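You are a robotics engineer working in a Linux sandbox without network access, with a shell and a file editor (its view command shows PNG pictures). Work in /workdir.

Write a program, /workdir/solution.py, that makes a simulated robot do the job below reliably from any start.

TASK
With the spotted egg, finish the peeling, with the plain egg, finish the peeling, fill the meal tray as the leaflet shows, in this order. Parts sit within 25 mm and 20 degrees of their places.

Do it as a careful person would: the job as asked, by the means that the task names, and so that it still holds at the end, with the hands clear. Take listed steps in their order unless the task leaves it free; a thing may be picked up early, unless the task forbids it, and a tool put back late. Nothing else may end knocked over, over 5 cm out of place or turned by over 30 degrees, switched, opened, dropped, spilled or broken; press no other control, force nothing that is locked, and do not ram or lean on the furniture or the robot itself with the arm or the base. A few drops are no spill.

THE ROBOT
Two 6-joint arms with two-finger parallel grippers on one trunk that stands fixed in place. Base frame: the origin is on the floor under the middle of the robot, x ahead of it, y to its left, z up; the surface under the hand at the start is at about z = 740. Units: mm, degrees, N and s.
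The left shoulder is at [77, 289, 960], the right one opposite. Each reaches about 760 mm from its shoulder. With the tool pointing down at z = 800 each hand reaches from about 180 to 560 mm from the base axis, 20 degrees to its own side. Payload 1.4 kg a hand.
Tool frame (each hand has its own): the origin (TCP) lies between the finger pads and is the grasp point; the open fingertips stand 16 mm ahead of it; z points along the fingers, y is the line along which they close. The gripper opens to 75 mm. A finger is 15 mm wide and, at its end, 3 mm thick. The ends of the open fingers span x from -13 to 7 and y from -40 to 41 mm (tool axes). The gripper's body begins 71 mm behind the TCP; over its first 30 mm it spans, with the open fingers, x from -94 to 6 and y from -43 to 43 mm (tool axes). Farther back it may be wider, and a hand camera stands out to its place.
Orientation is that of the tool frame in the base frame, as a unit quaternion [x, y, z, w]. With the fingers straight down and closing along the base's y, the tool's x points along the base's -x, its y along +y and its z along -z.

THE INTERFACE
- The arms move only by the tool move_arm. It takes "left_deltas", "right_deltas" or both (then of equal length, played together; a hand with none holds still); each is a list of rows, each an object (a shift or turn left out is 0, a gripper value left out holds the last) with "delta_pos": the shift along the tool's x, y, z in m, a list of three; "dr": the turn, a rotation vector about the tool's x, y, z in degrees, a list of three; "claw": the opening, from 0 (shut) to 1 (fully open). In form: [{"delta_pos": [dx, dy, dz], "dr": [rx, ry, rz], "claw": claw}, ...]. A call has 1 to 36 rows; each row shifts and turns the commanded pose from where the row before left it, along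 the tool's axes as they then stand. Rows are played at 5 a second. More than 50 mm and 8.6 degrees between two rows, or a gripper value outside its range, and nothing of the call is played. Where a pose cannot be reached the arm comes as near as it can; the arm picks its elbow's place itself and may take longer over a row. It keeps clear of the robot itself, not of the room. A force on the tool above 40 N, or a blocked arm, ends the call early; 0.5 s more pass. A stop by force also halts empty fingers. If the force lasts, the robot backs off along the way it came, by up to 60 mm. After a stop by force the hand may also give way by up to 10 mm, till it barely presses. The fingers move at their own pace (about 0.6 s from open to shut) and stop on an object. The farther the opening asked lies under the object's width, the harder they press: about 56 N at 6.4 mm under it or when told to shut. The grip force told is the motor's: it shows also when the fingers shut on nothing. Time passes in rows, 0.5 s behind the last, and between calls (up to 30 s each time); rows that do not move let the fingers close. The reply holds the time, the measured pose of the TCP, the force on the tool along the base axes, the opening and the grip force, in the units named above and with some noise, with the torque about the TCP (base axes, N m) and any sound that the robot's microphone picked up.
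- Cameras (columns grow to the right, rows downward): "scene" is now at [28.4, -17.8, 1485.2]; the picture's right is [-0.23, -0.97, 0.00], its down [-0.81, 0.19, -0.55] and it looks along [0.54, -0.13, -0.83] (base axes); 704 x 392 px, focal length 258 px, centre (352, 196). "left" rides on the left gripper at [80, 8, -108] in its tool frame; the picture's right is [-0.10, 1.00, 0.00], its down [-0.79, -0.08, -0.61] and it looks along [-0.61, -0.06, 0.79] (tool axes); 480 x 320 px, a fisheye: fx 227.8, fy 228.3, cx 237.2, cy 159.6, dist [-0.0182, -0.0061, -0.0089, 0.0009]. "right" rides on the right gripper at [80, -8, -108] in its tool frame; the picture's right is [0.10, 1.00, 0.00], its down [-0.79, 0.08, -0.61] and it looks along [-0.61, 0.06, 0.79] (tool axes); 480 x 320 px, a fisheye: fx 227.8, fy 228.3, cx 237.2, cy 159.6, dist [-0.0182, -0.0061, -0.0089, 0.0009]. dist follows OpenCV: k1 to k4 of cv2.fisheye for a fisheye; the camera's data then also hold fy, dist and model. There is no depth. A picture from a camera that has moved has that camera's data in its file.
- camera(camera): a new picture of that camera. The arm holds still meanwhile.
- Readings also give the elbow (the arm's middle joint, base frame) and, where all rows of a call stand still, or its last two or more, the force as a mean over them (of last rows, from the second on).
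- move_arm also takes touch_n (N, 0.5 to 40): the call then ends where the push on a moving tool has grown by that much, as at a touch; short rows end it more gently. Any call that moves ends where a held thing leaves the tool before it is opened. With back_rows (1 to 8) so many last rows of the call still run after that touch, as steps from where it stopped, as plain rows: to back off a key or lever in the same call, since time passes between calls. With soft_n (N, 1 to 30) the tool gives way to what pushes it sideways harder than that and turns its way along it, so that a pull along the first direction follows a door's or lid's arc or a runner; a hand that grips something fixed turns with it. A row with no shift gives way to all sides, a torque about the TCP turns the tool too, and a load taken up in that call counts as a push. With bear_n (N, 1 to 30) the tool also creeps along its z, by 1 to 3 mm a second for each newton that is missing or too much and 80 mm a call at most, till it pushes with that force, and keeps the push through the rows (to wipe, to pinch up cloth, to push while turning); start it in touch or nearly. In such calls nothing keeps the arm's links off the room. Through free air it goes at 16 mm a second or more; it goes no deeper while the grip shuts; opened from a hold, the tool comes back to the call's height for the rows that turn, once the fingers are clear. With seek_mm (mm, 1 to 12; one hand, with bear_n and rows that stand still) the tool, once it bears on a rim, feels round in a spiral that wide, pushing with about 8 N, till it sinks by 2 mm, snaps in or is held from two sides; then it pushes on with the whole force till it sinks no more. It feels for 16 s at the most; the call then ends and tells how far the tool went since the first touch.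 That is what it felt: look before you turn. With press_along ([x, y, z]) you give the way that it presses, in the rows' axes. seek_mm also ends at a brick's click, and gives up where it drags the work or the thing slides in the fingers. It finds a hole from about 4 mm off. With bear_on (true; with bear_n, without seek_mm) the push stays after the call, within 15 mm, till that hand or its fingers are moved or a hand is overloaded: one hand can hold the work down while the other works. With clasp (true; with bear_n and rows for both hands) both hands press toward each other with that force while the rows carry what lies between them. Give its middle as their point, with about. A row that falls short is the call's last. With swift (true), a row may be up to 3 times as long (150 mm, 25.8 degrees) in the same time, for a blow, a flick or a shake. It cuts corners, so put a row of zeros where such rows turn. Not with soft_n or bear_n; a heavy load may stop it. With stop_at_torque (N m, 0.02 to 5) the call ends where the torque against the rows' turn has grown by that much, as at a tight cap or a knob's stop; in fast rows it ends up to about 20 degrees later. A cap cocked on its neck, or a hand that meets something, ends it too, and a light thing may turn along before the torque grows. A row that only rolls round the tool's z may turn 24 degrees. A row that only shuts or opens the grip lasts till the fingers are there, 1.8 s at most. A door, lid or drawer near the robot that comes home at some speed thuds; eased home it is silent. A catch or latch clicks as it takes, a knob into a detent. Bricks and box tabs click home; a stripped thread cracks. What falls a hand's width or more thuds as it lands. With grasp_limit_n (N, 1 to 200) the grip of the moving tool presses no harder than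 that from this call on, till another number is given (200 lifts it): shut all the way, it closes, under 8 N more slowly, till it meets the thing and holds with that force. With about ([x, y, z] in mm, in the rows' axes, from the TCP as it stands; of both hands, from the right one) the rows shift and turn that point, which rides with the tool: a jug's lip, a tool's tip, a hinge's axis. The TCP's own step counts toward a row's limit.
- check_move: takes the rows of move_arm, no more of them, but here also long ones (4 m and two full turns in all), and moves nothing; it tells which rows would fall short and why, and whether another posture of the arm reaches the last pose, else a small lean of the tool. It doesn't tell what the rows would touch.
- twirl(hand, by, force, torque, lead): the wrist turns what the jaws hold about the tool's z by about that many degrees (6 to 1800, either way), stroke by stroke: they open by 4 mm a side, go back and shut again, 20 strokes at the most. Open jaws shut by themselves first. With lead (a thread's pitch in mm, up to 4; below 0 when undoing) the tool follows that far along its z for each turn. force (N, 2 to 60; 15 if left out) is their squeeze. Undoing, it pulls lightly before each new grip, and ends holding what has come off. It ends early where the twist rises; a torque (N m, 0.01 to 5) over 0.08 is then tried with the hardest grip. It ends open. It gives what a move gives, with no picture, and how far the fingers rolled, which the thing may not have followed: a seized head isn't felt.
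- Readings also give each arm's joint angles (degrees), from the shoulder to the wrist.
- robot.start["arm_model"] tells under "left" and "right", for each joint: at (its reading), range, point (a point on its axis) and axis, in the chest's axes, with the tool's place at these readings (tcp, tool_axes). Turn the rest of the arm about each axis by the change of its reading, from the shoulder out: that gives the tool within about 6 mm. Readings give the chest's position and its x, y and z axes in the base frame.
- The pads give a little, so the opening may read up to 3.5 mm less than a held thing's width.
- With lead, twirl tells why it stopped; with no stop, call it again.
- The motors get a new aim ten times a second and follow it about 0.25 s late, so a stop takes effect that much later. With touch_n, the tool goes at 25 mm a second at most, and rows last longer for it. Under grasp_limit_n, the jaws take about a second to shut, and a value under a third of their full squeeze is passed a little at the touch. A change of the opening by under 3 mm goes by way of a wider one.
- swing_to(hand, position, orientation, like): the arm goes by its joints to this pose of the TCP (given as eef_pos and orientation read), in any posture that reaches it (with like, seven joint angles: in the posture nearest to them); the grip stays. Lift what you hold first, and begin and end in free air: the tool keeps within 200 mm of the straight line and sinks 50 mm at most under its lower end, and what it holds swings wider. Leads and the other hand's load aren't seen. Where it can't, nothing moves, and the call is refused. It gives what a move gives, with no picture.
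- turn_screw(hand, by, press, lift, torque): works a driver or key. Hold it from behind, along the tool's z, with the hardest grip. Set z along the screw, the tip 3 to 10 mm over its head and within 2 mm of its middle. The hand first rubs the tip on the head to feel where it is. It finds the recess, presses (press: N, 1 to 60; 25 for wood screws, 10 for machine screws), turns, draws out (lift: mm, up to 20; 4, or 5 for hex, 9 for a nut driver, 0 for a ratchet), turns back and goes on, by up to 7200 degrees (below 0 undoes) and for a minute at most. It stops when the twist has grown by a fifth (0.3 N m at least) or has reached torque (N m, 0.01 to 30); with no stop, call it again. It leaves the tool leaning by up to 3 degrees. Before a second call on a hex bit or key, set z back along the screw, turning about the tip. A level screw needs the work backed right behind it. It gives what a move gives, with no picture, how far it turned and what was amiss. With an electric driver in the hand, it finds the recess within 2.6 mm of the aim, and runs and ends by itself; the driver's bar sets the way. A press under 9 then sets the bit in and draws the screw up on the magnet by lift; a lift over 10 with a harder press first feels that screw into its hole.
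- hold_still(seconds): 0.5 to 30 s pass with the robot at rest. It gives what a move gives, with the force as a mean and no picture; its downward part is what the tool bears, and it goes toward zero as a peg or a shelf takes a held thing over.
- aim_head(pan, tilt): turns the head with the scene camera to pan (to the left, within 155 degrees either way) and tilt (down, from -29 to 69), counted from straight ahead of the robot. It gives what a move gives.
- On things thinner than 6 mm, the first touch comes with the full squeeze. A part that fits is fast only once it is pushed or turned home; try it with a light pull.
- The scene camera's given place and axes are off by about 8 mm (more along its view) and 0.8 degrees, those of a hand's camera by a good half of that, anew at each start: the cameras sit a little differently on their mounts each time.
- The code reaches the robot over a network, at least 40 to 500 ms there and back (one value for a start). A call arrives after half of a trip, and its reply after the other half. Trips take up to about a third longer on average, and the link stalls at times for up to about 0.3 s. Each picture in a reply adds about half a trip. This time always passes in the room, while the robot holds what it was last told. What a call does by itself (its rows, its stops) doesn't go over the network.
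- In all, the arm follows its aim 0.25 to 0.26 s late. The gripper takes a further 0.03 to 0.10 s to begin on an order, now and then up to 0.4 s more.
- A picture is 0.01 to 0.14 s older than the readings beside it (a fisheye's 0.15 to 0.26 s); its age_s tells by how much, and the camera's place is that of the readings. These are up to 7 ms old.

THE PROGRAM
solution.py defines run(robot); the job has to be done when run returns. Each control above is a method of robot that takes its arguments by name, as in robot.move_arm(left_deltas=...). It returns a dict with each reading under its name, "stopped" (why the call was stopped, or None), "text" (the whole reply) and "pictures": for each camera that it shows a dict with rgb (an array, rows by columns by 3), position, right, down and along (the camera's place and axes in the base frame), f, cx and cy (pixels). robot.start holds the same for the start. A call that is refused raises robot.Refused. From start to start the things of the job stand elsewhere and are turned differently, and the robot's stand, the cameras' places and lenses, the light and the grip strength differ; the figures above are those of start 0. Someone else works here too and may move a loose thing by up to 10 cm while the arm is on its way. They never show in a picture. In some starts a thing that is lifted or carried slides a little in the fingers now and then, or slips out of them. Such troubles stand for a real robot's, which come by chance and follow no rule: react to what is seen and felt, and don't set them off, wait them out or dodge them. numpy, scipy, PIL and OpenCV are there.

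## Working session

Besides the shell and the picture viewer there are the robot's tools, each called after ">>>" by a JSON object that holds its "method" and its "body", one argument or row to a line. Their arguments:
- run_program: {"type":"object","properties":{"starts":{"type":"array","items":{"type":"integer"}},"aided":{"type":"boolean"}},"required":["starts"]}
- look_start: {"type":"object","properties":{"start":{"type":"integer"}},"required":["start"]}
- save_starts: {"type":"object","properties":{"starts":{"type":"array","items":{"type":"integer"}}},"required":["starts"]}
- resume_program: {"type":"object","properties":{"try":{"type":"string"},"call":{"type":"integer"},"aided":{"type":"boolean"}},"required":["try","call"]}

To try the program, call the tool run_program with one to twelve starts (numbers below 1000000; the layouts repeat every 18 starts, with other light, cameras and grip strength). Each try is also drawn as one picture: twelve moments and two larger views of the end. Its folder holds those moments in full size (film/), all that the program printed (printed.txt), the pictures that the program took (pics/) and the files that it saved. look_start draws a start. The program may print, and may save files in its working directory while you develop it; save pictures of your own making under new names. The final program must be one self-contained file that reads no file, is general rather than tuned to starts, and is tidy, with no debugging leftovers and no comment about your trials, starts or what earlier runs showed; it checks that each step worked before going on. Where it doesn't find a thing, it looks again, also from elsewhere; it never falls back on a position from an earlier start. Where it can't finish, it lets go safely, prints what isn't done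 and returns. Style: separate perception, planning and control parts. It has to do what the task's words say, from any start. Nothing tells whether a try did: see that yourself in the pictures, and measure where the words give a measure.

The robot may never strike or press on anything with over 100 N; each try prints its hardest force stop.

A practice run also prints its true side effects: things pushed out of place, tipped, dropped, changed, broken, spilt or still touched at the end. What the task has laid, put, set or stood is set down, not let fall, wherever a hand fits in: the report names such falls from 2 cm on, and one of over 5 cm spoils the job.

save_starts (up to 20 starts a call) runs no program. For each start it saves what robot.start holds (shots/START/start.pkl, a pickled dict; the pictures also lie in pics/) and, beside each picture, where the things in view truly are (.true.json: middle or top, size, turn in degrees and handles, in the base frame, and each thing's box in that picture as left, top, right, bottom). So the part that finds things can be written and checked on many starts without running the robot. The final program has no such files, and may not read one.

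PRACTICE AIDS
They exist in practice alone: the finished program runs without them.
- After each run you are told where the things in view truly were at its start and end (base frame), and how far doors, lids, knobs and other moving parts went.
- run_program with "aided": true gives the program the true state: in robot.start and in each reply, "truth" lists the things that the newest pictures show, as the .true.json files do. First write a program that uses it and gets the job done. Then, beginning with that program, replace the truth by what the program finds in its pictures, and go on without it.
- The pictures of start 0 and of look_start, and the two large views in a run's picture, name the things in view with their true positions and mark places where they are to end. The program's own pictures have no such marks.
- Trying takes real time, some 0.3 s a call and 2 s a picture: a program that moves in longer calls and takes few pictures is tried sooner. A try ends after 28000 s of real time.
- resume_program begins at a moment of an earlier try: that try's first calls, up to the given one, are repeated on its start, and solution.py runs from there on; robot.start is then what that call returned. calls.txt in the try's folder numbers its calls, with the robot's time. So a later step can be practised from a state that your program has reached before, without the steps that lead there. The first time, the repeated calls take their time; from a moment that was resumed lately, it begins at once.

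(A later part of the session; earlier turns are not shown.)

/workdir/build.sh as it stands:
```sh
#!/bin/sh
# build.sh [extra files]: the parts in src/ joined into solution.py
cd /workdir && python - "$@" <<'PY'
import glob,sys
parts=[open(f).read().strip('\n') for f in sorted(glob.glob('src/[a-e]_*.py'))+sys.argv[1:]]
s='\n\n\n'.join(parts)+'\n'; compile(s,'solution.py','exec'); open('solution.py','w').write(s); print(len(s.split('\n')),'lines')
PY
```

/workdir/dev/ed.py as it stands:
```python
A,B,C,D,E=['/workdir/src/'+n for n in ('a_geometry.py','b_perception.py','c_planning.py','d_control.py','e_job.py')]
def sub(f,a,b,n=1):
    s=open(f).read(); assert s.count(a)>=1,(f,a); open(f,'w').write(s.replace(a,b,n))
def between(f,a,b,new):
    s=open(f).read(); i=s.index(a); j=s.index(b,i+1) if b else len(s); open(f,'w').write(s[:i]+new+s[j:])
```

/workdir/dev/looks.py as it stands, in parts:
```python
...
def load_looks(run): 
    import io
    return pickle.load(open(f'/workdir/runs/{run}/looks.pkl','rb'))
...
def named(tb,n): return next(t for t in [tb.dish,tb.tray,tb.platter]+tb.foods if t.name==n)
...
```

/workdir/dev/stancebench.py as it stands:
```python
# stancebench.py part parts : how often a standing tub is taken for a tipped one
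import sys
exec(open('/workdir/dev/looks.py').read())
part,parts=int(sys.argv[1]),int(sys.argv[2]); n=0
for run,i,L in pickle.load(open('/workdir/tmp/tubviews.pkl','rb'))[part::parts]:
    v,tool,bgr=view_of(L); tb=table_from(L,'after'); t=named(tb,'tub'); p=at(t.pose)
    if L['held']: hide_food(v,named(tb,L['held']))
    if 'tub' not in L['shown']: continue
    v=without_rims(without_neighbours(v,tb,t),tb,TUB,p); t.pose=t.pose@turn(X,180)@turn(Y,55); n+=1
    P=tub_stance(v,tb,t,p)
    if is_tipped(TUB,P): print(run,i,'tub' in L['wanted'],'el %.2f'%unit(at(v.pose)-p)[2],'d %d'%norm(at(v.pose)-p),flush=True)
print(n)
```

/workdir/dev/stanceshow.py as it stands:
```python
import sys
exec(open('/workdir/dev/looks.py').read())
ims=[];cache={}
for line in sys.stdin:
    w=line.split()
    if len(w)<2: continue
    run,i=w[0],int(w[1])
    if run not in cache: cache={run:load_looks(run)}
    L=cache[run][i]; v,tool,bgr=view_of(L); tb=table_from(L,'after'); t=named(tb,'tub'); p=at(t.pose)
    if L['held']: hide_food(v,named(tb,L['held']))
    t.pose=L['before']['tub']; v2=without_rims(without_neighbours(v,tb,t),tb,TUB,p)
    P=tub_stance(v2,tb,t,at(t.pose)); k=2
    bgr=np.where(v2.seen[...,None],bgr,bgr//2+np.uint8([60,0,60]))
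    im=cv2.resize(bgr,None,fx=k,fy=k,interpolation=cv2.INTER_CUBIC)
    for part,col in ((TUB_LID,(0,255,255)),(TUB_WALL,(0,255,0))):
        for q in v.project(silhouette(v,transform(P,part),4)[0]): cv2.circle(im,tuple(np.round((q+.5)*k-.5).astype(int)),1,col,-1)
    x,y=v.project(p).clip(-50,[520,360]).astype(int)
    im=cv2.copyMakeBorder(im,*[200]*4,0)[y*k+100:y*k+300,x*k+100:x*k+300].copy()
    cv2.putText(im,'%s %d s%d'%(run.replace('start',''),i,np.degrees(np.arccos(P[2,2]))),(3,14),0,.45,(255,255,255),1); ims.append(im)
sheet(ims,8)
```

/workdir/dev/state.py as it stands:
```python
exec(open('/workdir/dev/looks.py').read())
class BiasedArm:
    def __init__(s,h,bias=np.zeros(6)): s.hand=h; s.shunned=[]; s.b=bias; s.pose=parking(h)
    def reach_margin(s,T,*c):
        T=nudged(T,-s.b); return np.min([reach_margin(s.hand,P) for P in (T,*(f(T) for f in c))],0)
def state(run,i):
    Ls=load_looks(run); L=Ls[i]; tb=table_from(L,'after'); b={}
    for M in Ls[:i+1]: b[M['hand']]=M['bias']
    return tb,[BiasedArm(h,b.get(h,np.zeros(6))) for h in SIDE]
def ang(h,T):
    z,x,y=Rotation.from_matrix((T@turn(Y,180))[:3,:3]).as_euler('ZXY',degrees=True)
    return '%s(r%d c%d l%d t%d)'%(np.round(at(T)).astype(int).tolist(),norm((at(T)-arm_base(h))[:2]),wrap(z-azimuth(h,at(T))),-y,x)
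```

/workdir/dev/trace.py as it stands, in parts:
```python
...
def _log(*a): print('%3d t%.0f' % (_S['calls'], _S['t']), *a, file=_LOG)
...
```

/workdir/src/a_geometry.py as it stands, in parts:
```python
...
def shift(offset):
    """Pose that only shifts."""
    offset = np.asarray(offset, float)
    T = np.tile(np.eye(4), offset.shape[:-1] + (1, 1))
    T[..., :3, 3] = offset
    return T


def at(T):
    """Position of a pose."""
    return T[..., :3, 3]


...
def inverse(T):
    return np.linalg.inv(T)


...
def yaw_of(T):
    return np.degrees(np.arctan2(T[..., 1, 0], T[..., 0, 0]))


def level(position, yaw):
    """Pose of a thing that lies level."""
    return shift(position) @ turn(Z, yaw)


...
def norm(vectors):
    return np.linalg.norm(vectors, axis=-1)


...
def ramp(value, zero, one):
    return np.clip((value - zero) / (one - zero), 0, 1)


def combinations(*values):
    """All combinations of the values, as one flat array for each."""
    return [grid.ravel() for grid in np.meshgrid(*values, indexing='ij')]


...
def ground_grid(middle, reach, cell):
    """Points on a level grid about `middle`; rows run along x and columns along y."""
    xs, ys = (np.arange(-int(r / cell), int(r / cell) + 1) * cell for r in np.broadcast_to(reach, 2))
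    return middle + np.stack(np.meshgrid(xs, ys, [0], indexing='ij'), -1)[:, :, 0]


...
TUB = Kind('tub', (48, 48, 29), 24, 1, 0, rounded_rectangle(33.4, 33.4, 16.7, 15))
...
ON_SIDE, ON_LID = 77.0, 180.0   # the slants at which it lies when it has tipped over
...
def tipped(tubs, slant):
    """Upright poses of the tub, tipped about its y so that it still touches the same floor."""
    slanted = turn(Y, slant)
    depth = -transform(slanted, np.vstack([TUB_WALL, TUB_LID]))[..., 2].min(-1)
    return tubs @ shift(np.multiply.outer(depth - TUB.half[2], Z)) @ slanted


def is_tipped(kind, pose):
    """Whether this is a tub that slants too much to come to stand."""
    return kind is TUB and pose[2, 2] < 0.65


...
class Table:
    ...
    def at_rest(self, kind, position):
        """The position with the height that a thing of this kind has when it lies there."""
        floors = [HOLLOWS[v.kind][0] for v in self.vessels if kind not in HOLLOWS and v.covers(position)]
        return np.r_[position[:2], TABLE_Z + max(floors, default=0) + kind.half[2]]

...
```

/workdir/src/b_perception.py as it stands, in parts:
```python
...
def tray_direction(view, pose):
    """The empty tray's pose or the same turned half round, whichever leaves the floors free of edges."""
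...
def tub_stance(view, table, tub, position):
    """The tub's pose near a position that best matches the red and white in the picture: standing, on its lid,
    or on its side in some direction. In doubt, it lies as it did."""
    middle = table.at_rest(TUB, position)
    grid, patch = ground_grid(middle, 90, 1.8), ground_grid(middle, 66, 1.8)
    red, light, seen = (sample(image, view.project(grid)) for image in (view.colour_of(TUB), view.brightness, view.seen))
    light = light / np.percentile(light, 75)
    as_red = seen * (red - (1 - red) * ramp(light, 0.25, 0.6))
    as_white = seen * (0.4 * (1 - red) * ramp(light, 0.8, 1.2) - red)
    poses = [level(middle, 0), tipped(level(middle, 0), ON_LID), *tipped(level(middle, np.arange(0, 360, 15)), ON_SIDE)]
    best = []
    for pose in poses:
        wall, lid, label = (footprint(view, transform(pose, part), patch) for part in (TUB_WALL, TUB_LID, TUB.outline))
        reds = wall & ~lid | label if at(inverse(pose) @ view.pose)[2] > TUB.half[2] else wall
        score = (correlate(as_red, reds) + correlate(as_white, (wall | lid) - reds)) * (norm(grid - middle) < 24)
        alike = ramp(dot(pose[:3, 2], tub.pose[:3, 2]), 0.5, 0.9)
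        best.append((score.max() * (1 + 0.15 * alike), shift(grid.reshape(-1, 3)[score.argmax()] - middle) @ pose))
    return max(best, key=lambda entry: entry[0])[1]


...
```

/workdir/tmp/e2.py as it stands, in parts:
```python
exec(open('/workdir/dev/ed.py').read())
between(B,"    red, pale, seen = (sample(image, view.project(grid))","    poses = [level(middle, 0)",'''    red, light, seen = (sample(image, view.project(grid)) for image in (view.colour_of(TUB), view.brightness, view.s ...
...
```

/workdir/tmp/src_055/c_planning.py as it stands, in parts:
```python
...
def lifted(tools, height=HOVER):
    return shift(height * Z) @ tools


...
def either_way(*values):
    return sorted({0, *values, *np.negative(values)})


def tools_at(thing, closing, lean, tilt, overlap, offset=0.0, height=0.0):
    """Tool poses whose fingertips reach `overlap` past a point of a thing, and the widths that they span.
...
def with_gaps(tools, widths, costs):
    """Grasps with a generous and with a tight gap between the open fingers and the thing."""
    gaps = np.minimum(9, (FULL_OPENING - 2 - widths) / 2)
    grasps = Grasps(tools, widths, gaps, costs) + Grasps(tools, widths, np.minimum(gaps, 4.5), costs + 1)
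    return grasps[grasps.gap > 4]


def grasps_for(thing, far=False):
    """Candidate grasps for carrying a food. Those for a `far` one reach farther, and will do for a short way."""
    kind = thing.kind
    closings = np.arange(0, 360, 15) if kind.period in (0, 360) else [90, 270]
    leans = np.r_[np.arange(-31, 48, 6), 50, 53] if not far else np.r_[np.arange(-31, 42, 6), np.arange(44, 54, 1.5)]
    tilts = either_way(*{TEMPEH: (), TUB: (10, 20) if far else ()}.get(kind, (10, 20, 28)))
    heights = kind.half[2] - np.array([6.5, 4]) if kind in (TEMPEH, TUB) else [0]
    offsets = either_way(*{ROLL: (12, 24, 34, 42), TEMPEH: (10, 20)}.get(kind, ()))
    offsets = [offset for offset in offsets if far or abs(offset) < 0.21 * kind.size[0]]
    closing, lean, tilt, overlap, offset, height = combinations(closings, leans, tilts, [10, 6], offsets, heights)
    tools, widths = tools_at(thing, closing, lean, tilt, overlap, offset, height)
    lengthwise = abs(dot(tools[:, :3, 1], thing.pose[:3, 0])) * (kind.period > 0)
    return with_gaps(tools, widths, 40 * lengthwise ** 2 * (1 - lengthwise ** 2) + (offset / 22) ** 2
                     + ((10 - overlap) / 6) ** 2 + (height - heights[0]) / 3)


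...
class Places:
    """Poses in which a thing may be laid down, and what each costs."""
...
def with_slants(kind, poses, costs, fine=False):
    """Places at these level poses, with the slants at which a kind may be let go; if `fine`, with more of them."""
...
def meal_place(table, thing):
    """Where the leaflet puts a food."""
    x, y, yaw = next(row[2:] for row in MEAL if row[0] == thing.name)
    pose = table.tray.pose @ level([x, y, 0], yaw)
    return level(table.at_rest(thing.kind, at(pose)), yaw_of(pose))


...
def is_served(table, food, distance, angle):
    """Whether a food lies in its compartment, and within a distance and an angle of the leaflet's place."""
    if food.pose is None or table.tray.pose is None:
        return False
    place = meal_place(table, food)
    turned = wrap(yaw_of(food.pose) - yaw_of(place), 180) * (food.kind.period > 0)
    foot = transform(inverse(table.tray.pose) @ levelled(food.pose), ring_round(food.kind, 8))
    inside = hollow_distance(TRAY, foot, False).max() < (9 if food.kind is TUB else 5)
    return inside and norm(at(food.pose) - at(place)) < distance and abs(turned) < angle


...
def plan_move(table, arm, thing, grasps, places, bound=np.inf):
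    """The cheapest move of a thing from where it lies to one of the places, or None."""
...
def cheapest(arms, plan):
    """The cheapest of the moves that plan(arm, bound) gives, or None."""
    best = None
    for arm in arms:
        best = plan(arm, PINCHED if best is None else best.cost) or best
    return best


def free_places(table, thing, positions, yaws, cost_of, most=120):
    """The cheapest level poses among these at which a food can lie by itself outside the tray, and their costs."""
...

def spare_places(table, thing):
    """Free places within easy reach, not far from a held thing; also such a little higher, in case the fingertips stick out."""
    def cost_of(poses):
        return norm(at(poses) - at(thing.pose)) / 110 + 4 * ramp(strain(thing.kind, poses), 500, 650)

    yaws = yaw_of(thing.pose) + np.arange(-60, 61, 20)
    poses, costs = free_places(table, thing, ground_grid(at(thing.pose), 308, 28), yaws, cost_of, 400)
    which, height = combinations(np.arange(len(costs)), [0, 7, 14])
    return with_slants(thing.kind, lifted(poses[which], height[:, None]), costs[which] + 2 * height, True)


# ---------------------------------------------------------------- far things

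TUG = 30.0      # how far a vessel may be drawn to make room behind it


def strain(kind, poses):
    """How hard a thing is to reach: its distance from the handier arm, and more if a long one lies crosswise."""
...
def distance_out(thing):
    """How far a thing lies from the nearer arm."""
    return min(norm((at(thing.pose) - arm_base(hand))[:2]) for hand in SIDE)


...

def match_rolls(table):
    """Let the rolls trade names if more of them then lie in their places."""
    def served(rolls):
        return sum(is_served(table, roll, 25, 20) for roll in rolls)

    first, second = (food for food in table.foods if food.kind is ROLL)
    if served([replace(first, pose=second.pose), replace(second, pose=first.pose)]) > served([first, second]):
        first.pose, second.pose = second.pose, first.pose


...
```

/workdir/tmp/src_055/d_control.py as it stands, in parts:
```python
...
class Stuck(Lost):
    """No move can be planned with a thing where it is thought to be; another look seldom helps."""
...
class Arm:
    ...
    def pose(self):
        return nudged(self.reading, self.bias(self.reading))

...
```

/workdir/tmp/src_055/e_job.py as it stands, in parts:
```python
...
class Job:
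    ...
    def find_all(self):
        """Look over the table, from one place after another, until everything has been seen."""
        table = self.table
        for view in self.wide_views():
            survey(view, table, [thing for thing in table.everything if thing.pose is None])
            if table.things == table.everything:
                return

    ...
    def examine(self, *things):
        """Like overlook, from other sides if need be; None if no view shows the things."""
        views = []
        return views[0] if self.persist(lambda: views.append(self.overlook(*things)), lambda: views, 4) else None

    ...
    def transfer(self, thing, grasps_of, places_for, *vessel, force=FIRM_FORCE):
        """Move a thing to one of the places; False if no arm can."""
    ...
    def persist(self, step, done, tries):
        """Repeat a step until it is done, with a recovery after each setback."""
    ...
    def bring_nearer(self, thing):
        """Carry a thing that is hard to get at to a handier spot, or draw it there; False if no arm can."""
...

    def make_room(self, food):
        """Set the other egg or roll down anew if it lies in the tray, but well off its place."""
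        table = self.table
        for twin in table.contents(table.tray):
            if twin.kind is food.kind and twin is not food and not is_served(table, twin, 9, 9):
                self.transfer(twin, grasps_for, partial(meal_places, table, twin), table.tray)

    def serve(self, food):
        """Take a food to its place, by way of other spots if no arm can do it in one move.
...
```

```bash
cd /workdir; sed -i 's/(wall | lid) - reds/(wall | lid) \& ~reds/' src/b_perception.py; (OMP_NUM_THREADS=1 python dev/stancebench.py 0 2 > tmp/s0.txt &  OMP_NUM_THREADS=1 python dev/stancebench.py 1 2 > tmp/s1.txt; wait); cat tmp/s0.txt tmp/s1.txt | head -40; python dev/tipshow.py 055_start245 590 880 | awk '{printf "%s %s %s; ",$1,$2,$3}'
```

```text
029_start24 66 True el 0.58 d 162
047_start208 73 False el 0.56 d 323
288
029_start24 67 True el 0.46 d 161
284
593 0/103 1.00; 598 0/110 1.00; 615 77/-14 0.88; 621 76/-12 0.94; 627 77/-13 0.84; 634 77/-9 0.98; 641 76/-13 0.85; 649 77/-9 0.97; 655 76/-11 0.94; 658 76/-9 0.96; 664 77/-5 0.98; 670 76/-11 0.83; 677 77/-5 0.95; 683 76/-11 0.84; 690 77/-5 0.98; 694 76/-13 0.85; 698 76/-16 0.78; 714 77/0 0.99; 720 76/-4 0.84; 727 77/0 0.99; 734 76/0 0.88; 742 77/0 0.96; 748 76/0 0.83; 754 77/0 0.98; 760 77/0 0.99; 763 77/-1 1.00; 767 76/0 1.00; 778 77/0 None; 781 77/0 None; 790 179/132 0.87; 795 76/29 0.98; 801 76/30 0.83; 807 76/27 0.98; 817 76/27 0.97; 820 76/31 0.93; 824 76/30 1.00; 827 76/16 0.86; 831 76/27 1.00; 852 76/26 0.78; 860 76/32 0.88; 863 76/28 0.79; 867 76/27 0.89; 871 77/30 0.99; 875 76/29 0.87; 878 76/27 0.83; 
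```

```bash
cd /workdir; cat tmp/s0.txt tmp/s1.txt | python dev/stanceshow.py; cp tmp/a.png tmp/b.png; python - <<'EOF'
import cv2,numpy as np
a=cv2.imread('/workdir/tmp/b.png')[:,:600]; b=cv2.imread('/workdir/runs/055_start245/pics/790_right.png')
a=cv2.copyMakeBorder(a,0,120,0,0,0); cv2.imwrite('/workdir/tmp/a.png',np.hstack([a,b]))
EOF
```

```text
(no output)
```

View /workdir/tmp/a.png

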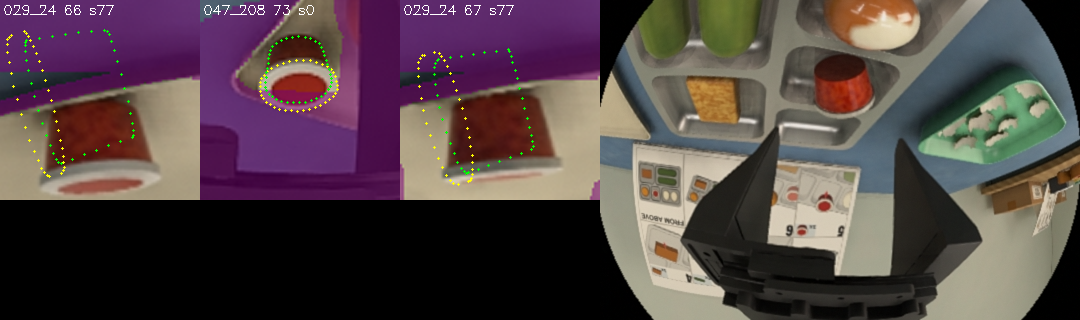

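```bash
cd /workdir; cat > tmp/e3.py <<'EOF'
exec(open('/workdir/dev/ed.py').read())
sub(C,'''def grasps_for(thing, far=False):
    """Candidate grasps for carrying a food. Those for a `far` one reach farther, and will do for a short way."""
    kind = thing.kind
''','''def tipped_grasps(tub):
    """Grasps across a tub that has tipped over: by its lid if it lies on its side, else by its wall."""
    offset, width = (10, 48) if tub.pose[2, 2] > 0 else (0, 42)
    closing, lean, tilt, overlap = combinations([90, 270], np.arange(-31, 54, 6), either_way(12, 24), [10, 6])
    tools = tools_at(tub, closing, lean, tilt, overlap, offset, 2.5)[0]
    return with_gaps(tools, np.full(len(tools), width), ((10 - overlap) / 4) ** 2)


def grasps_for(thing, far=False):
    """Candidate grasps for carrying a food. Those for a `far` one reach farther, and will do for a short way."""
    kind = thing.kind
    if is_tipped(kind, thing.pose):
        return tipped_grasps(thing)
''')
sub(C,'''    if food.pose is None or table.tray.pose is None:
        return False
    place = meal_place''','''    if food.pose is None or table.tray.pose is None or is_tipped(food.kind, food.pose):
        return False
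    place = meal_place''')
between(C,'def spare_places(','# ---------------------------------------------------------------- far things','''def spare_places(table, thing):
    """Free places within easy reach, not far from a thing; also such a little higher, in case the fingertips stick out.
    The tub may have tipped over, so it is let go as upright as the hand can turn it, and at worst on its side."""
    def cost_of(poses):
        return norm(at(poses) - at(thing.pose)) / 110 + 4 * ramp(strain(thing.kind, poses), 500, 650)

    yaws = yaw_of(thing.pose) + (np.arange(0, 360, 30) if thing.kind is TUB else np.arange(-60, 61, 20))
    poses, costs = free_places(table, thing, ground_grid(at(thing.pose), 308, 28), yaws, cost_of, 400)
    if thing.kind is TUB:
        which, slant = combinations(np.arange(len(costs)), either_way(10, 20, 28, ON_SIDE, 100))
        return Places(tipped(poses[which], slant), costs[which] + np.minimum((slant / 10) ** 2, 15 + abs(slant) / 10))
    which, height = combinations(np.arange(len(costs)), [0, 7, 14])
    return with_slants(thing.kind, lifted(poses[which], height[:, None]), costs[which] + 2 * height, True)


''')
sub(E,'''    def make_room(self, food):''','''    def stand_up(self, tub):
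        """Turn a tub that has tipped over back toward standing, at a free place."""
        places = spare_places(self.table, tub)
        if not (self.transfer(tub, grasps_for, lambda arm, fine: places) or self.bring_nearer(tub)):
            raise Stuck(tub)

    def make_room(self, food):''')
sub(E,'''            match_rolls(table)
''','''            match_rolls(table)
            if is_tipped(food.kind, food.pose):
                return self.stand_up(food)
''')
EOF
python tmp/e3.py
cat > dev/tipplan.py <<'EOF'
# tipplan.py RUN LOOK : can a lying tub be stood up, in its compartment and on the table?
import sys
exec(open('/workdir/dev/state.py').read())
for run in sys.argv[1:]:
    Ls=load_looks(run); i=max(k for k,L in enumerate(Ls) if L['held']=='tub'); tb,arms=state(run,i); tub=named(tb,'tub')
    home=Ls[0]['after']['tub']
    for where,p in (('tray',at(meal_place(tb,tub))),('home',at(home))):
        out=[];t0=time.time()
        for yaw in list(range(0,360,45))+[None]:
            tub.pose=tipped(level(tb.at_rest(TUB,p),yaw or 0),ON_SIDE if yaw is not None else ON_LID)
            places=spare_places(tb,tub)
            m=cheapest(arms,lambda arm,b:plan_move(tb,arm,tub,grasps_for(tub),places,b))
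            out.append('--' if m is None else '%d(%.0f)'%(np.degrees(np.arccos(np.clip((m.place@inverse(m.grasp.tool)@tub.pose)[2,2],-1,1))),m.cost))
        print(run,where,p[:2],'r%d'%distance_out(tub),*out,'%.1fs'%((time.time()-t0)/9),flush=True)
EOF
(OMP_NUM_THREADS=1 python dev/tipplan.py 052_start0 052_start1 052_start14 052_start15 052_start16 > tmp/s0.txt &  OMP_NUM_THREADS=1 python dev/tipplan.py 052_start17 054_start12 054_start3 054_start5 043_start44 > tmp/s1.txt; wait); cat tmp/s0.txt tmp/s1.txt
```

```text
052_start0 tray [465.6 -41.1] r481 20(16) 77(32) -- -- 10(9) -- -- 28(20) 99(36) 0.7s
052_start0 home [ 350.  -304.5] r290 9(6) 9(6) 9(6) 0(5) 20(9) 0(5) 0(5) 10(6) 100(31) 1.1s
052_start1 tray [455.5 -23.4] r482 27(16) 77(32) -- -- 10(9) -- -- 77(32) 99(36) 0.9s
052_start1 home [ 513.3 -376.3] r459 20(12) 10(7) 0(6) 0(6) 0(6) 0(6) 0(6) 19(10) 99(32) 1.0s
052_start14 tray [ 541.4 -109.3] r517 -- 77(34) 20(15) 77(34) -- -- 10(10) -- -- 0.6s
052_start14 home [ 263.1 -339.7] r206 0(6) 0(6) 0(6) 77(27) 77(27) 77(27) 0(6) 0(6) 100(31) 1.0s
052_start15 tray [584.1 -15.6] r596 -- -- 10(13) -- -- -- 10(13) 77(34) -- 0.7s
052_start15 home [ 433.1 -339.1] r375 10(11) 10(8) 0(6) 0(7) 0(6) 0(7) 0(6) 9(7) 100(34) 0.9s
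052_start16 tray [ 433.2 -154.6] r400 20(14) 20(14) -- -- 10(13) 9(12) -- -- 99(36) 0.8s
052_start16 home [ 701.8 -159. ] r657 77(33) 77(32) -- 0(12) 0(8) 0(8) -- 77(36) 99(38) 0.5s
052_start17 tray [572.8 -80. ] r558 -- 77(34) 27(23) 77(36) -- -- 10(12) -- -- 0.6s
052_start17 home [ 293.8 -242.2] r240 10(6) 9(6) 0(5) 20(10) 77(26) 20(10) 0(5) 0(5) 100(32) 1.2s
054_start12 tray [547.7 -36. ] r554 77(29) 77(33) -- -- 10(10) -- -- 77(33) 99(35) 0.6s
054_start12 home [346.1 -96.9] r350 9(6) 10(6) 0(6) 0(5) 20(11) 0(5) 0(5) 0(5) 100(37) 1.7s
054_start3 tray [430.9 -64. ] r439 20(14) 77(32) -- 20(20) 10(11) 77(34) -- 20(19) 99(35) 0.8s
054_start3 home [ 495.7 -363. ] r440 20(11) 10(7) 0(6) 0(7) 0(7) 0(7) 0(6) 20(11) 100(36) 1.2s
054_start5 tray [457.8 -11.5] r491 -- 77(34) 10(11) 77(32) -- 27(21) 9(11) 77(32) -- 0.7s
054_start5 home [ 520.4 -460.4] r487 27(15) 20(9) 0(5) 0(6) 0(5) 0(6) 10(7) 28(15) 100(31) 0.9s
043_start44 tray [581.5  55. ] r576 77(32) -- -- 0(13) 10(12) -- -- 77(33) 99(36) 0.5s
043_start44 home [ 482.4 -333.7] r423 20(10) 10(8) 0(6) 0(6) 0(7) 0(7) 0(6) 9(9) 100(33) 1.0s
```

```bash
cd /workdir; cat > tmp/e4.py <<'EOF'
exec(open('/workdir/dev/ed.py').read())
between(C,'def tipped_grasps(','def grasps_for(','''def tipped_grasps(tub):
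    """Grasps of a tub that has tipped over: on its side, across its lid or from lid to bottom; on its lid, across its wall."""
    closing, lean, tilt, overlap = combinations(np.arange(0, 360, 90), np.arange(-31, 54, 6), either_way(12, 24), [10, 6])
    on_side, across = tub.pose[2, 2] > 0, closing % 180 > 0
    tools = tools_at(tub, closing, lean, tilt, overlap, 10 * across * on_side, np.where(across, 2.5, 7))[0]
    square = across | (abs(tools[:, :3, 1] @ tub.pose[:3, 2]) > 0.99)
    widths = np.where(across, 48 if on_side else 42, 30)
    return with_gaps(tools[square], widths[square], ((10 - overlap[square]) / 4) ** 2)


''')
EOF
python tmp/e4.py
(OMP_NUM_THREADS=1 python dev/tipplan.py 052_start0 052_start1 052_start14 052_start15 052_start16 > tmp/s0.txt &  OMP_NUM_THREADS=1 python dev/tipplan.py 052_start17 054_start12 054_start3 054_start5 043_start44 > tmp/s1.txt; wait); cat tmp/s0.txt tmp/s1.txt | grep -v home
cat > dev/tiptub.py <<'EOF'
def _work(self):
    table = self.table
    self.find_all()
    view = self.examine(table.tray); table.tray.pose = tray_direction(view, table.tray.pose)
    tub = table.foods[5]; rng = np.random.default_rng(int(at(table.tray.pose)[0]))
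    self.serve(tub)
    for k in range(4):
        _S['n'] = 0
        def tip():
            for _ in range(12):
                yaw = rng.uniform(0, 360)
                if k % 2: poses = level(at(meal_place(table, tub)), yaw + np.arange(0, 45, 15)) @ shift(6 * Z)
                else: poses = free_places(table, tub, ground_grid(np.array([400., -100, 0]), 200, 28), yaw + np.arange(0, 45, 15), lambda p: rng.uniform(0, 1, len(p)), 60)[0]
                which, slant = combinations(np.arange(len(poses)), [62, 70, 77])
                places = Places(tipped(poses[which], slant), (77 - slant) / 10)
                if self.transfer(tub, grasps_for, lambda arm, fine: places): return
        self.persist(tip, lambda: is_tipped(TUB, tub.pose), 3)
        def truth(): return [(np.round(t['centre']).tolist(), t.get('yaw'), t.get('tilt')) for t in _S['truth'] or [] if 'tub' in t['name']]
        _log('TIPPED', at(tub.pose), tub.pose[:3, 2], truth()); print('tipped', at(tub.pose), tub.pose[:3, 2], truth())
        self.serve(tub)
        print('served', is_served(table, tub, 15, 15), truth())
Job.work = _work
EOF
./build.sh dev/trace.py dev/tiptub.py
```

```text
052_start0 tray [465.6 -41.1] r481 20(16) 27(21) 27(20) 27(21) 10(9) 27(21) 27(20) 27(20) 99(36) 1.1s
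052_start1 tray [455.5 -23.4] r482 27(16) 27(20) 27(20) 27(21) 10(9) 27(20) 27(20) 27(20) 99(36) 1.1s
052_start14 tray [ 541.4 -109.3] r517 27(21) 27(21) 20(15) 27(23) -- 77(34) 10(10) 28(22) -- 1.0s
052_start15 tray [584.1 -15.6] r596 27(23) 77(29) 10(13) 77(33) -- 77(31) 10(13) 77(30) -- 0.9s
052_start16 tray [ 433.2 -154.6] r400 20(14) 20(14) 27(21) 27(20) 10(13) 9(12) 27(21) 27(21) 99(36) 1.2s
052_start17 tray [572.8 -80. ] r558 27(22) 28(22) 27(23) 77(32) -- -- 10(12) 77(29) -- 0.7s
054_start12 tray [547.7 -36. ] r554 27(22) 27(21) 27(21) 77(29) 10(10) 77(29) 77(29) 28(22) 99(35) 0.8s
054_start3 tray [430.9 -64. ] r439 20(14) 27(21) 27(20) 20(20) 10(11) 27(22) 27(21) 20(19) 99(35) 1.3s
054_start5 tray [457.8 -11.5] r491 27(21) 27(21) 10(11) 27(22) 27(26) 27(21) 10(11) 28(22) -- 1.1s
043_start44 tray [581.5  55. ] r576 27(24) 77(29) 77(30) 0(13) 10(12) 77(30) 77(29) 27(24) 99(36) 0.8s
2856 lines
```

>>> {"method": "run_program", "body": {
  "starts": [11,3,15,16],
  "aided": true
}}

```text
start 11: the program ran to its end; ended at 619 s after 357 calls; force stops 0; side effects: none; picture: runs/056_start11/film.png
truly, at the start (base frame, mm): spotted egg middle [540.0, 320.0, 765.0], turned -16.0 degrees; plain egg middle [535.0, 238.0, 765.0], turned 9.0 degrees; steel meal tray middle [540.0, -20.0, 753.0], turned 4.0 degrees; rice cake roll middle [682.0, -276.0, 762.0], turned -89.0 degrees; rice cake roll middle [614.0, -277.0, 762.0], turned -89.0 degrees; fried tempeh middle [333.0, -311.0, 749.0], turned 131.0 degrees; chilli sauce tub middle [330.0, -139.0, 754.0], turned -66.0 degrees; tangerine middle [469.0, -258.0, 767.0], turned -89.0 degrees; green peeling dish middle [540.0, 280.0, 755.0], turned -90.0 degrees; serving platter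 middle [577.0, -277.0, 747.0], turned -89.0 degrees
truly, at the end (base frame, mm): spotted egg middle [543.0, 321.0, 765.0], turned -14.0 degrees; plain egg middle [542.0, 239.0, 765.0], turned 11.0 degrees; steel meal tray middle [541.0, -21.0, 753.0], turned 4.0 degrees; rice cake roll middle [682.0, -276.0, 762.0], turned -89.0 degrees; rice cake roll middle [614.0, -277.0, 762.0], turned -89.0 degrees; fried tempeh middle [333.0, -311.0, 749.0], turned 131.0 degrees; chilli sauce tub middle [558.0, 36.0, 758.0], turned 1.0 degrees; tangerine middle [469.0, -258.0, 767.0], turned -89.0 degrees; green peeling dish middle [545.0, 281.0, 755.0], turned -87.0 degrees; serving platter middle [577.0, -277.0, 747.0], turned -89.0 degrees
tipped [327.5  13.9 761.1] [0.9 0.5 0.2] [([332.0, 24.0, 761.0], -46.0, 76)]
served True [([560.0, 36.0, 758.0], -50.0, 0)]
tipped [560.7  35.2 764.6] [0.1 1.  0.2] [([563.0, 43.0, 765.0], 12.0, 76)]
served True [([557.0, 36.0, 758.0], -46.0, 0)]
tipped [314.3  63.5 761.1] [-0.4 -0.9  0.2] [([323.0, 73.0, 761.0], 176.0, 76)]
served True [([557.0, 38.0, 758.0], -30.0, 0)]
tipped [549.4  30.3 764.6] [0.5 0.9 0.2] [([552.0, 37.0, 765.0], -19.0, 77)]
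served True [([558.0, 36.0, 758.0], 1.0, 0)]
Not done: the spotted egg is not peeled; the plain egg is not peeled; the spotted egg is not in its place; the plain egg is not in its place; the first roll is not in its place; the second roll is not in its place; the tempeh is not in its place; the tangerine is not in its place.

start 3: the program ran to its end; ended at 564 s after 337 calls; force stops 0; side effects: none; picture: runs/056_start3/film.png
truly, at the start (base frame, mm): spotted egg middle [540.0, 320.0, 765.0], turned -16.0 degrees; plain egg middle [535.0, 238.0, 765.0], turned 9.0 degrees; steel meal tray middle [446.0, -9.0, 753.0], turned -171.0 degrees; rice cake roll middle [674.0, -292.0, 762.0], turned -92.0 degrees; rice cake roll middle [574.0, -303.0, 762.0], turned -102.0 degrees; fried tempeh middle [366.0, -244.0, 749.0], turned 131.0 degrees; chilli sauce tub middle [499.0, -360.0, 758.0], turned -86.0 degrees; tangerine middle [461.0, -266.0, 767.0], turned -92.0 degrees; green peeling dish middle [540.0, 280.0, 755.0], turned -90.0 degrees; serving platter middle [569.0, -289.0, 747.0], turned -92.0 degrees
truly, at the end (base frame, mm): spotted egg middle [540.0, 320.0, 765.0], turned -16.0 degrees; plain egg middle [535.0, 238.0, 765.0], turned 9.0 degrees; steel meal tray middle [444.0, -11.0, 753.0], turned -171.0 degrees; rice cake roll middle [674.0, -292.0, 762.0], turned -92.0 degrees; rice cake roll middle [574.0, -303.0, 762.0], turned -102.0 degrees; fried tempeh middle [366.0, -244.0, 749.0], turned 131.0 degrees; chilli sauce tub middle [432.0, -72.0, 758.0], turned 18.0 degrees; tangerine middle [461.0, -266.0, 767.0], turned -92.0 degrees; green peeling dish middle [540.0, 280.0, 755.0], turned -90.0 degrees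; serving platter middle [569.0, -289.0, 747.0], turned -92.0 degrees
tipped [ 219.8 -116.2  761.1] [ 0.  -1.   0.2] [([222.0, -114.0, 761.0], -165.0, 76)]
served True [([432.0, -67.0, 758.0], 135.0, 0)]
tipped [432.5 -50.9 764.6] [-0.6  0.8  0.2] [([438.0, -58.0, 765.0], 76.0, 76)]
served True [([431.0, -72.0, 758.0], 54.0, 0)]
tipped [ 248.7 -250.7  761.1] [ 0.3 -0.9  0.2] [([260.0, -252.0, 761.0], -29.0, 77)]
served True [([428.0, -70.0, 758.0], 20.0, 0)]
Setback: the tub is not where it was expected
tipped [428.5 -59.6 764.6] [-0.3  0.9  0.2] [([425.0, -62.0, 765.0], 100.0, 76)]
served True [([432.0, -72.0, 758.0], 18.0, 0)]
Not done: the spotted egg is not peeled; the plain egg is not peeled; the spotted egg is not in its place; the plain egg is not in its place; the first roll is not in its place; the second roll is not in its place; the tempeh is not in its place; the tangerine is not in its place.

start 15: the program ran to its end; ended at 698 s after 374 calls; force stops 0; side effects: none; picture: runs/056_start15/film.png
truly, at the start (base frame, mm): spotted egg middle [540.0, 320.0, 765.0], turned -16.0 degrees; plain egg middle [535.0, 238.0, 765.0], turned 9.0 degrees; steel meal tray middle [528.0, 5.0, 753.0], turned -87.0 degrees; rice cake roll middle [688.0, -301.0, 762.0], turned -82.0 degrees; rice cake roll middle [610.0, -277.0, 762.0], turned -89.0 degrees; fried tempeh middle [285.0, -150.0, 749.0], turned -179.0 degrees; chilli sauce tub middle [461.0, -345.0, 758.0], turned 83.0 degrees; tangerine middle [464.0, -259.0, 767.0], turned -89.0 degrees; serving platter middle [573.0, -278.0, 747.0], turned -89.0 degrees; green peeling dish middle [540.0, 280.0, 755.0], turned -90.0 degrees
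truly, at the end (base frame, mm): spotted egg middle [540.0, 320.0, 765.0], turned -16.0 degrees; plain egg middle [535.0, 238.0, 765.0], turned 9.0 degrees; steel meal tray middle [528.0, 5.0, 753.0], turned -87.0 degrees; rice cake roll middle [688.0, -301.0, 762.0], turned -82.0 degrees; rice cake roll middle [610.0, -277.0, 762.0], turned -89.0 degrees; fried tempeh middle [285.0, -150.0, 749.0], turned -179.0 degrees; chilli sauce tub middle [586.0, -8.0, 758.0], turned 91.0 degrees; tangerine middle [464.0, -259.0, 767.0], turned -89.0 degrees; green peeling dish middle [540.0, 280.0, 755.0], turned -90.0 degrees; serving platter middle [573.0, -278.0, 747.0], turned -89.0 degrees
tipped [234.7 -25.5 761.1] [0.9 0.2 0.2] [([240.0, -33.0, 761.0], 90.0, 76)]
served True [([591.0, -11.0, 758.0], -14.0, 0)]
tipped [573.4 -10.5 764.6] [-0.9 -0.5  0.2] [([577.0, -10.0, 765.0], -66.0, 77)]
served True [([584.0, -9.0, 758.0], 35.0, 0)]
tipped [233.6 -47.2 761.1] [0.7 0.6 0.2] [([239.0, -38.0, 761.0], 128.0, 76)]
served True [([585.0, -10.0, 758.0], 30.0, 0)]
tipped [573.8 -18.9 764.6] [-0.9 -0.5  0.2] [([577.0, -18.0, 765.0], -66.0, 77)]
served True [([586.0, -8.0, 758.0], 91.0, 0)]
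Not done: the spotted egg is not peeled; the plain egg is not peeled; the spotted egg is not in its place; the plain egg is not in its place; the first roll is not in its place; the second roll is not in its place; the tempeh is not in its place; the tangerine is not in its place.

start 16: the program ran to its end; ended at 591 s after 367 calls; force stops 0; side effects: none; picture: runs/056_start16/film.png
truly, at the start (base frame, mm): spotted egg middle [540.0, 220.0, 765.0], turned -16.0 degrees; plain egg middle [535.0, 138.0, 765.0], turned 9.0 degrees; steel meal tray middle [432.0, -98.0, 753.0], turned -155.0 degrees; rice cake roll middle [670.0, -375.0, 762.0], turned -90.0 degrees; rice cake roll middle [565.0, -328.0, 762.0], turned -50.0 degrees; fried tempeh middle [625.0, -506.0, 749.0], turned 179.0 degrees; chilli sauce tub middle [684.0, -177.0, 754.0], turned -87.0 degrees; tangerine middle [457.0, -355.0, 767.0], turned -90.0 degrees; green peeling dish middle [540.0, 180.0, 755.0], turned -90.0 degrees; serving platter middle [565.0, -375.0, 747.0], turned -90.0 degrees
truly, at the end (base frame, mm): spotted egg middle [540.0, 220.0, 765.0], turned -16.0 degrees; plain egg middle [535.0, 138.0, 765.0], turned 9.0 degrees; steel meal tray middle [432.0, -98.0, 753.0], turned -155.0 degrees; rice cake roll middle [667.0, -375.0, 762.0], turned -90.0 degrees; rice cake roll middle [563.0, -327.0, 762.0], turned -51.0 degrees; fried tempeh middle [625.0, -506.0, 749.0], turned 179.0 degrees; chilli sauce tub middle [437.0, -157.0, 758.0], turned 34.0 degrees; tangerine middle [454.0, -346.0, 770.0], turned -80.0 degrees; serving platter middle [562.0, -375.0, 747.0], turned -90.0 degrees
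tipped [ 349.  -308.1  761.1] [ 0.4 -0.9  0.2] [([350.0, -304.0, 761.0], -149.0, 76)]
Setback: the tub was not between the fingers
served True [([436.0, -158.0, 758.0], -41.0, 0)]
tipped [ 426.3 -163.6  764.6] [-0.7 -0.7  0.2] [([429.0, -164.0, 765.0], -40.0, 76)]
served True [([435.0, -160.0, 758.0], -84.0, 0)]
tipped [272.8  88.5 761.1] [ 0.9 -0.3  0.2] [([279.0, 87.0, 761.0], 71.0, 76)]
served True [([437.0, -158.0, 758.0], 157.0, 0)]
tipped [ 435.8 -163.6  764.6] [-0.2 -1.   0.2] [([435.0, -163.0, 765.0], -7.0, 77)]
Setback: the right arm stopped: stopped in row 15 (right hand): the held thing left the tool; the commanded pose is now the measured one
served True [([437.0, -157.0, 758.0], 34.0, 0)]
Not done: the spotted egg is not peeled; the plain egg is not peeled; the spotted egg is not in its place; the plain egg is not in its place; the first roll is not in its place; the second roll is not in its place; the tempeh is not in its place; the tangerine is not in its place.
```

```bash
cd /workdir; grep -n "TIPPED\|SETBACK\|plan cpu\|grip \|SERVED" runs/056_start16/trace.txt | cut -c1-190 | head -70
```

```text
2:  4 t8 plan cpu0.0 None
4:  7 t18 plan cpu0.4 6.4 r[694, -160, 768](r649 c2 l47 t0) -> r[424, -157, 772](r390 c1 l47 t0) gap9
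9: 28 t52 grip 15 r[656, -229, 772](r600 c23 l34 t0) opening 46.6 force 9.3
13: 40 t70 SERVED tub [ -0.7  -0.9 149.8]
14: 40 t70 plan cpu1.3 7.2 r[427, -159, 774](r393 c2 l34 t0) -> r[343, -307, 775](r283 c-59 l-23 t26) gap4
18: 53 t88 grip 15 r[427, -158, 772](r393 c2 l35 t0) opening 46.8 force 9.4
22: 64 t106 TIPPED [ 349.  -308.1  761.1] [ 0.4 -0.9  0.2] [([350.0, -304.0, 761.0], -149.0, 76)]
23: 64 t106 plan cpu1.1 5.3 r[354, -318, 770](r294 c-59 l-30 t0) -> r[346, -303, 768](r286 c-62 l46 t0) gap9
27: 77 t128 grip 15 r[346, -309, 757](r285 c-59 l-31 t-2) opening 0.2 force 3.7
28: 77 t128 SETBACK the tub was not between the fingers
30: 83 t136 plan cpu0.0 None
32: 86 t141 plan cpu0.8 6.1 r[261, -297, 768](r201 c-72 l29 t0) -> r[266, -312, 774](r206 c-68 l-37 t0) gap9
36: 97 t161 grip 15 r[261, -299, 766](r200 c-70 l28 t0) opening 46.4 force 15.6
40:109 t177 plan cpu0.6 3.0 r[267, -309, 769](r207 c-69 l-6 t0) -> r[438, -171, 772](r399 c3 l-6 t0) gap9
44:119 t191 grip 15 r[268, -306, 767](r208 c-69 l-7 t0) opening 46.9 force 10.1
48:131 t210 SERVED tub [ 0.6 -0.2  0.1]
49:131 t210 plan cpu0.8 6.7 r[432, -156, 772](r398 c1 l-6 t0) -> r[421, -162, 778](r386 c8 l55 t0) gap4
53:142 t223 grip 15 r[430, -158, 769](r396 c1 l-7 t0) opening 46.4 force 9.0
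57:154 t240 TIPPED [ 426.3 -163.6  764.6] [-0.7 -0.7  0.2] [([429.0, -164.0, 765.0], -40.0, 76)]
58:154 t240 plan cpu0.5 22.6 r[429, -163, 781](r393 c114 l-1 t11) -> r[338, -318, 769](r278 c-11 l0 t61) gap9
62:166 t260 grip 15 r[429, -164, 780](r393 c114 l-1 t12) opening 28.6 force 10.4
66:178 t282 plan cpu1.1 3.0 r[341, -319, 768](r282 c-71 l5 t0) -> r[430, -169, 772](r392 c4 l5 t0) gap9
70:190 t302 grip 15 r[342, -317, 766](r282 c-71 l4 t0) opening 46.0 force 12.7
74:202 t321 SERVED tub [ -0.2  -1.6 -29.8]
75:202 t321 plan cpu1.0 12.6 r[433, -157, 772](r399 c-28 l-19 t0) -> r[271, 91, 769](r444 c93 l43 t0) gap4
79:212 t336 grip 15 r[433, -158, 770](r399 c-28 l-19 t0) opening 45.9 force 13.6
83:225 t359 TIPPED [272.8  88.5 761.1] [ 0.9 -0.3  0.2] [([279.0, 87.0, 761.0], 71.0, 76)]
84:225 t359 plan cpu1.2 5.5 r[283, 85, 770](r444 c-80 l-24 t0) -> r[275, 85, 771](r441 c68 l42 t0) gap9
88:236 t382 grip 15 r[284, 87, 768](r447 c-86 l-25 t0) opening 46.4 force 14.6
92:248 t405 plan cpu1.2 3.0 r[268, 91, 768](r443 c37 l5 t0) -> r[431, -158, 772](r397 c1 l5 t0) gap9
96:257 t421 grip 15 r[265, 90, 765](r440 c36 l4 t0) opening 46.2 force 15.1
100:269 t440 SERVED tub [   2.    -0.4 -150.2]
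101:269 t440 plan cpu1.0 9.2 r[433, -159, 771](r398 c31 l23 t0) -> r[433, -165, 782](r396 c-115 l-38 t0) gap4
105:280 t456 grip 15 r[432, -163, 770](r396 c32 l22 t0) opening 46.4 force 16.0
110:297 t482 TIPPED [ 435.8 -163.6  764.6] [-0.2 -1.   0.2] [([435.0, -163.0, 765.0], -7.0, 77)]
111:297 t482 plan cpu0.7 21.1 r[433, -162, 777](r397 c-32 l11 t-12) -> r[323, -348, 767](r267 c-1 l11 t-61) gap9
115:308 t501 grip 15 r[429, -159, 775](r395 c-33 l10 t-12) opening 28.8 force 10.3
120:323 t521 plan cpu0.7 3.0 r[325, -367, 768](r273 c-87 l4 t0) -> r[432, -156, 772](r398 c1 l5 t0) gap9
124:334 t539 grip 15 r[334, -369, 766](r282 c-87 l4 t0) opening 46.4 force 9.1
126:336 t545 SETBACK the right arm stopped: stopped in row 15 (right hand): the held thing left the tool; the commanded pose is now the measured one
129:343 t552 plan cpu0.8 3.0 r[391, -333, 768](r332 c5 l5 t0) -> r[432, -156, 772](r398 c1 l5 t0) gap9
133:354 t570 grip 15 r[387, -330, 765](r328 c5 l4 t0) opening 46.2 force 15.6
137:366 t586 SERVED tub [   1.3    1.1 -179.9]
```

```bash
cd /workdir; python - <<'EOF'
exec(open('/workdir/dev/state.py').read())
for run,names in (('056_start11',['green peeling dish']),('056_start16',['tangerine','serving platter'])):
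    last={}
    for i,L in enumerate(load_looks(run)):
        for t in L['truth'] or []:
            if t['name'] in names:
                c=(tuple(np.round(t['centre'])),round(t['yaw']))
                if last.get(t['name'],(None,))[0]!=c: print(run,i,'(seen before at',last.get(t['name'],(0,None))[1],')',t['name'],np.array(c[0]),c[1],ang(L['hand'],L['reading']),L['hand'],L['held'])
                last[t['name']]=(c,i)
EOF
```

```text
056_start11 0 (seen before at None ) green peeling dish [540. 280. 755.] -90 [503, -49, 875](r508 c0 l15 t0) right None
056_start11 27 (seen before at 26 ) green peeling dish [545. 281. 755.] -87 [390, 174, 818](r353 c-102 l-36 t2) left tub
056_start16 0 (seen before at None ) tangerine [ 457. -355.  767.] -90 [416, -53, 874](r500 c0 l14 t0) left None
056_start16 0 (seen before at None ) serving platter [ 565. -375.  747.] -90 [416, -53, 874](r500 c0 l14 t0) left None
056_start16 12 (seen before at 11 ) tangerine [ 454. -346.  770.] -80 [313, -290, 883](r252 c-23 l15 t1) right None
056_start16 12 (seen before at 11 ) serving platter [ 562. -375.  747.] -90 [313, -290, 883](r252 c-23 l15 t1) right None
```

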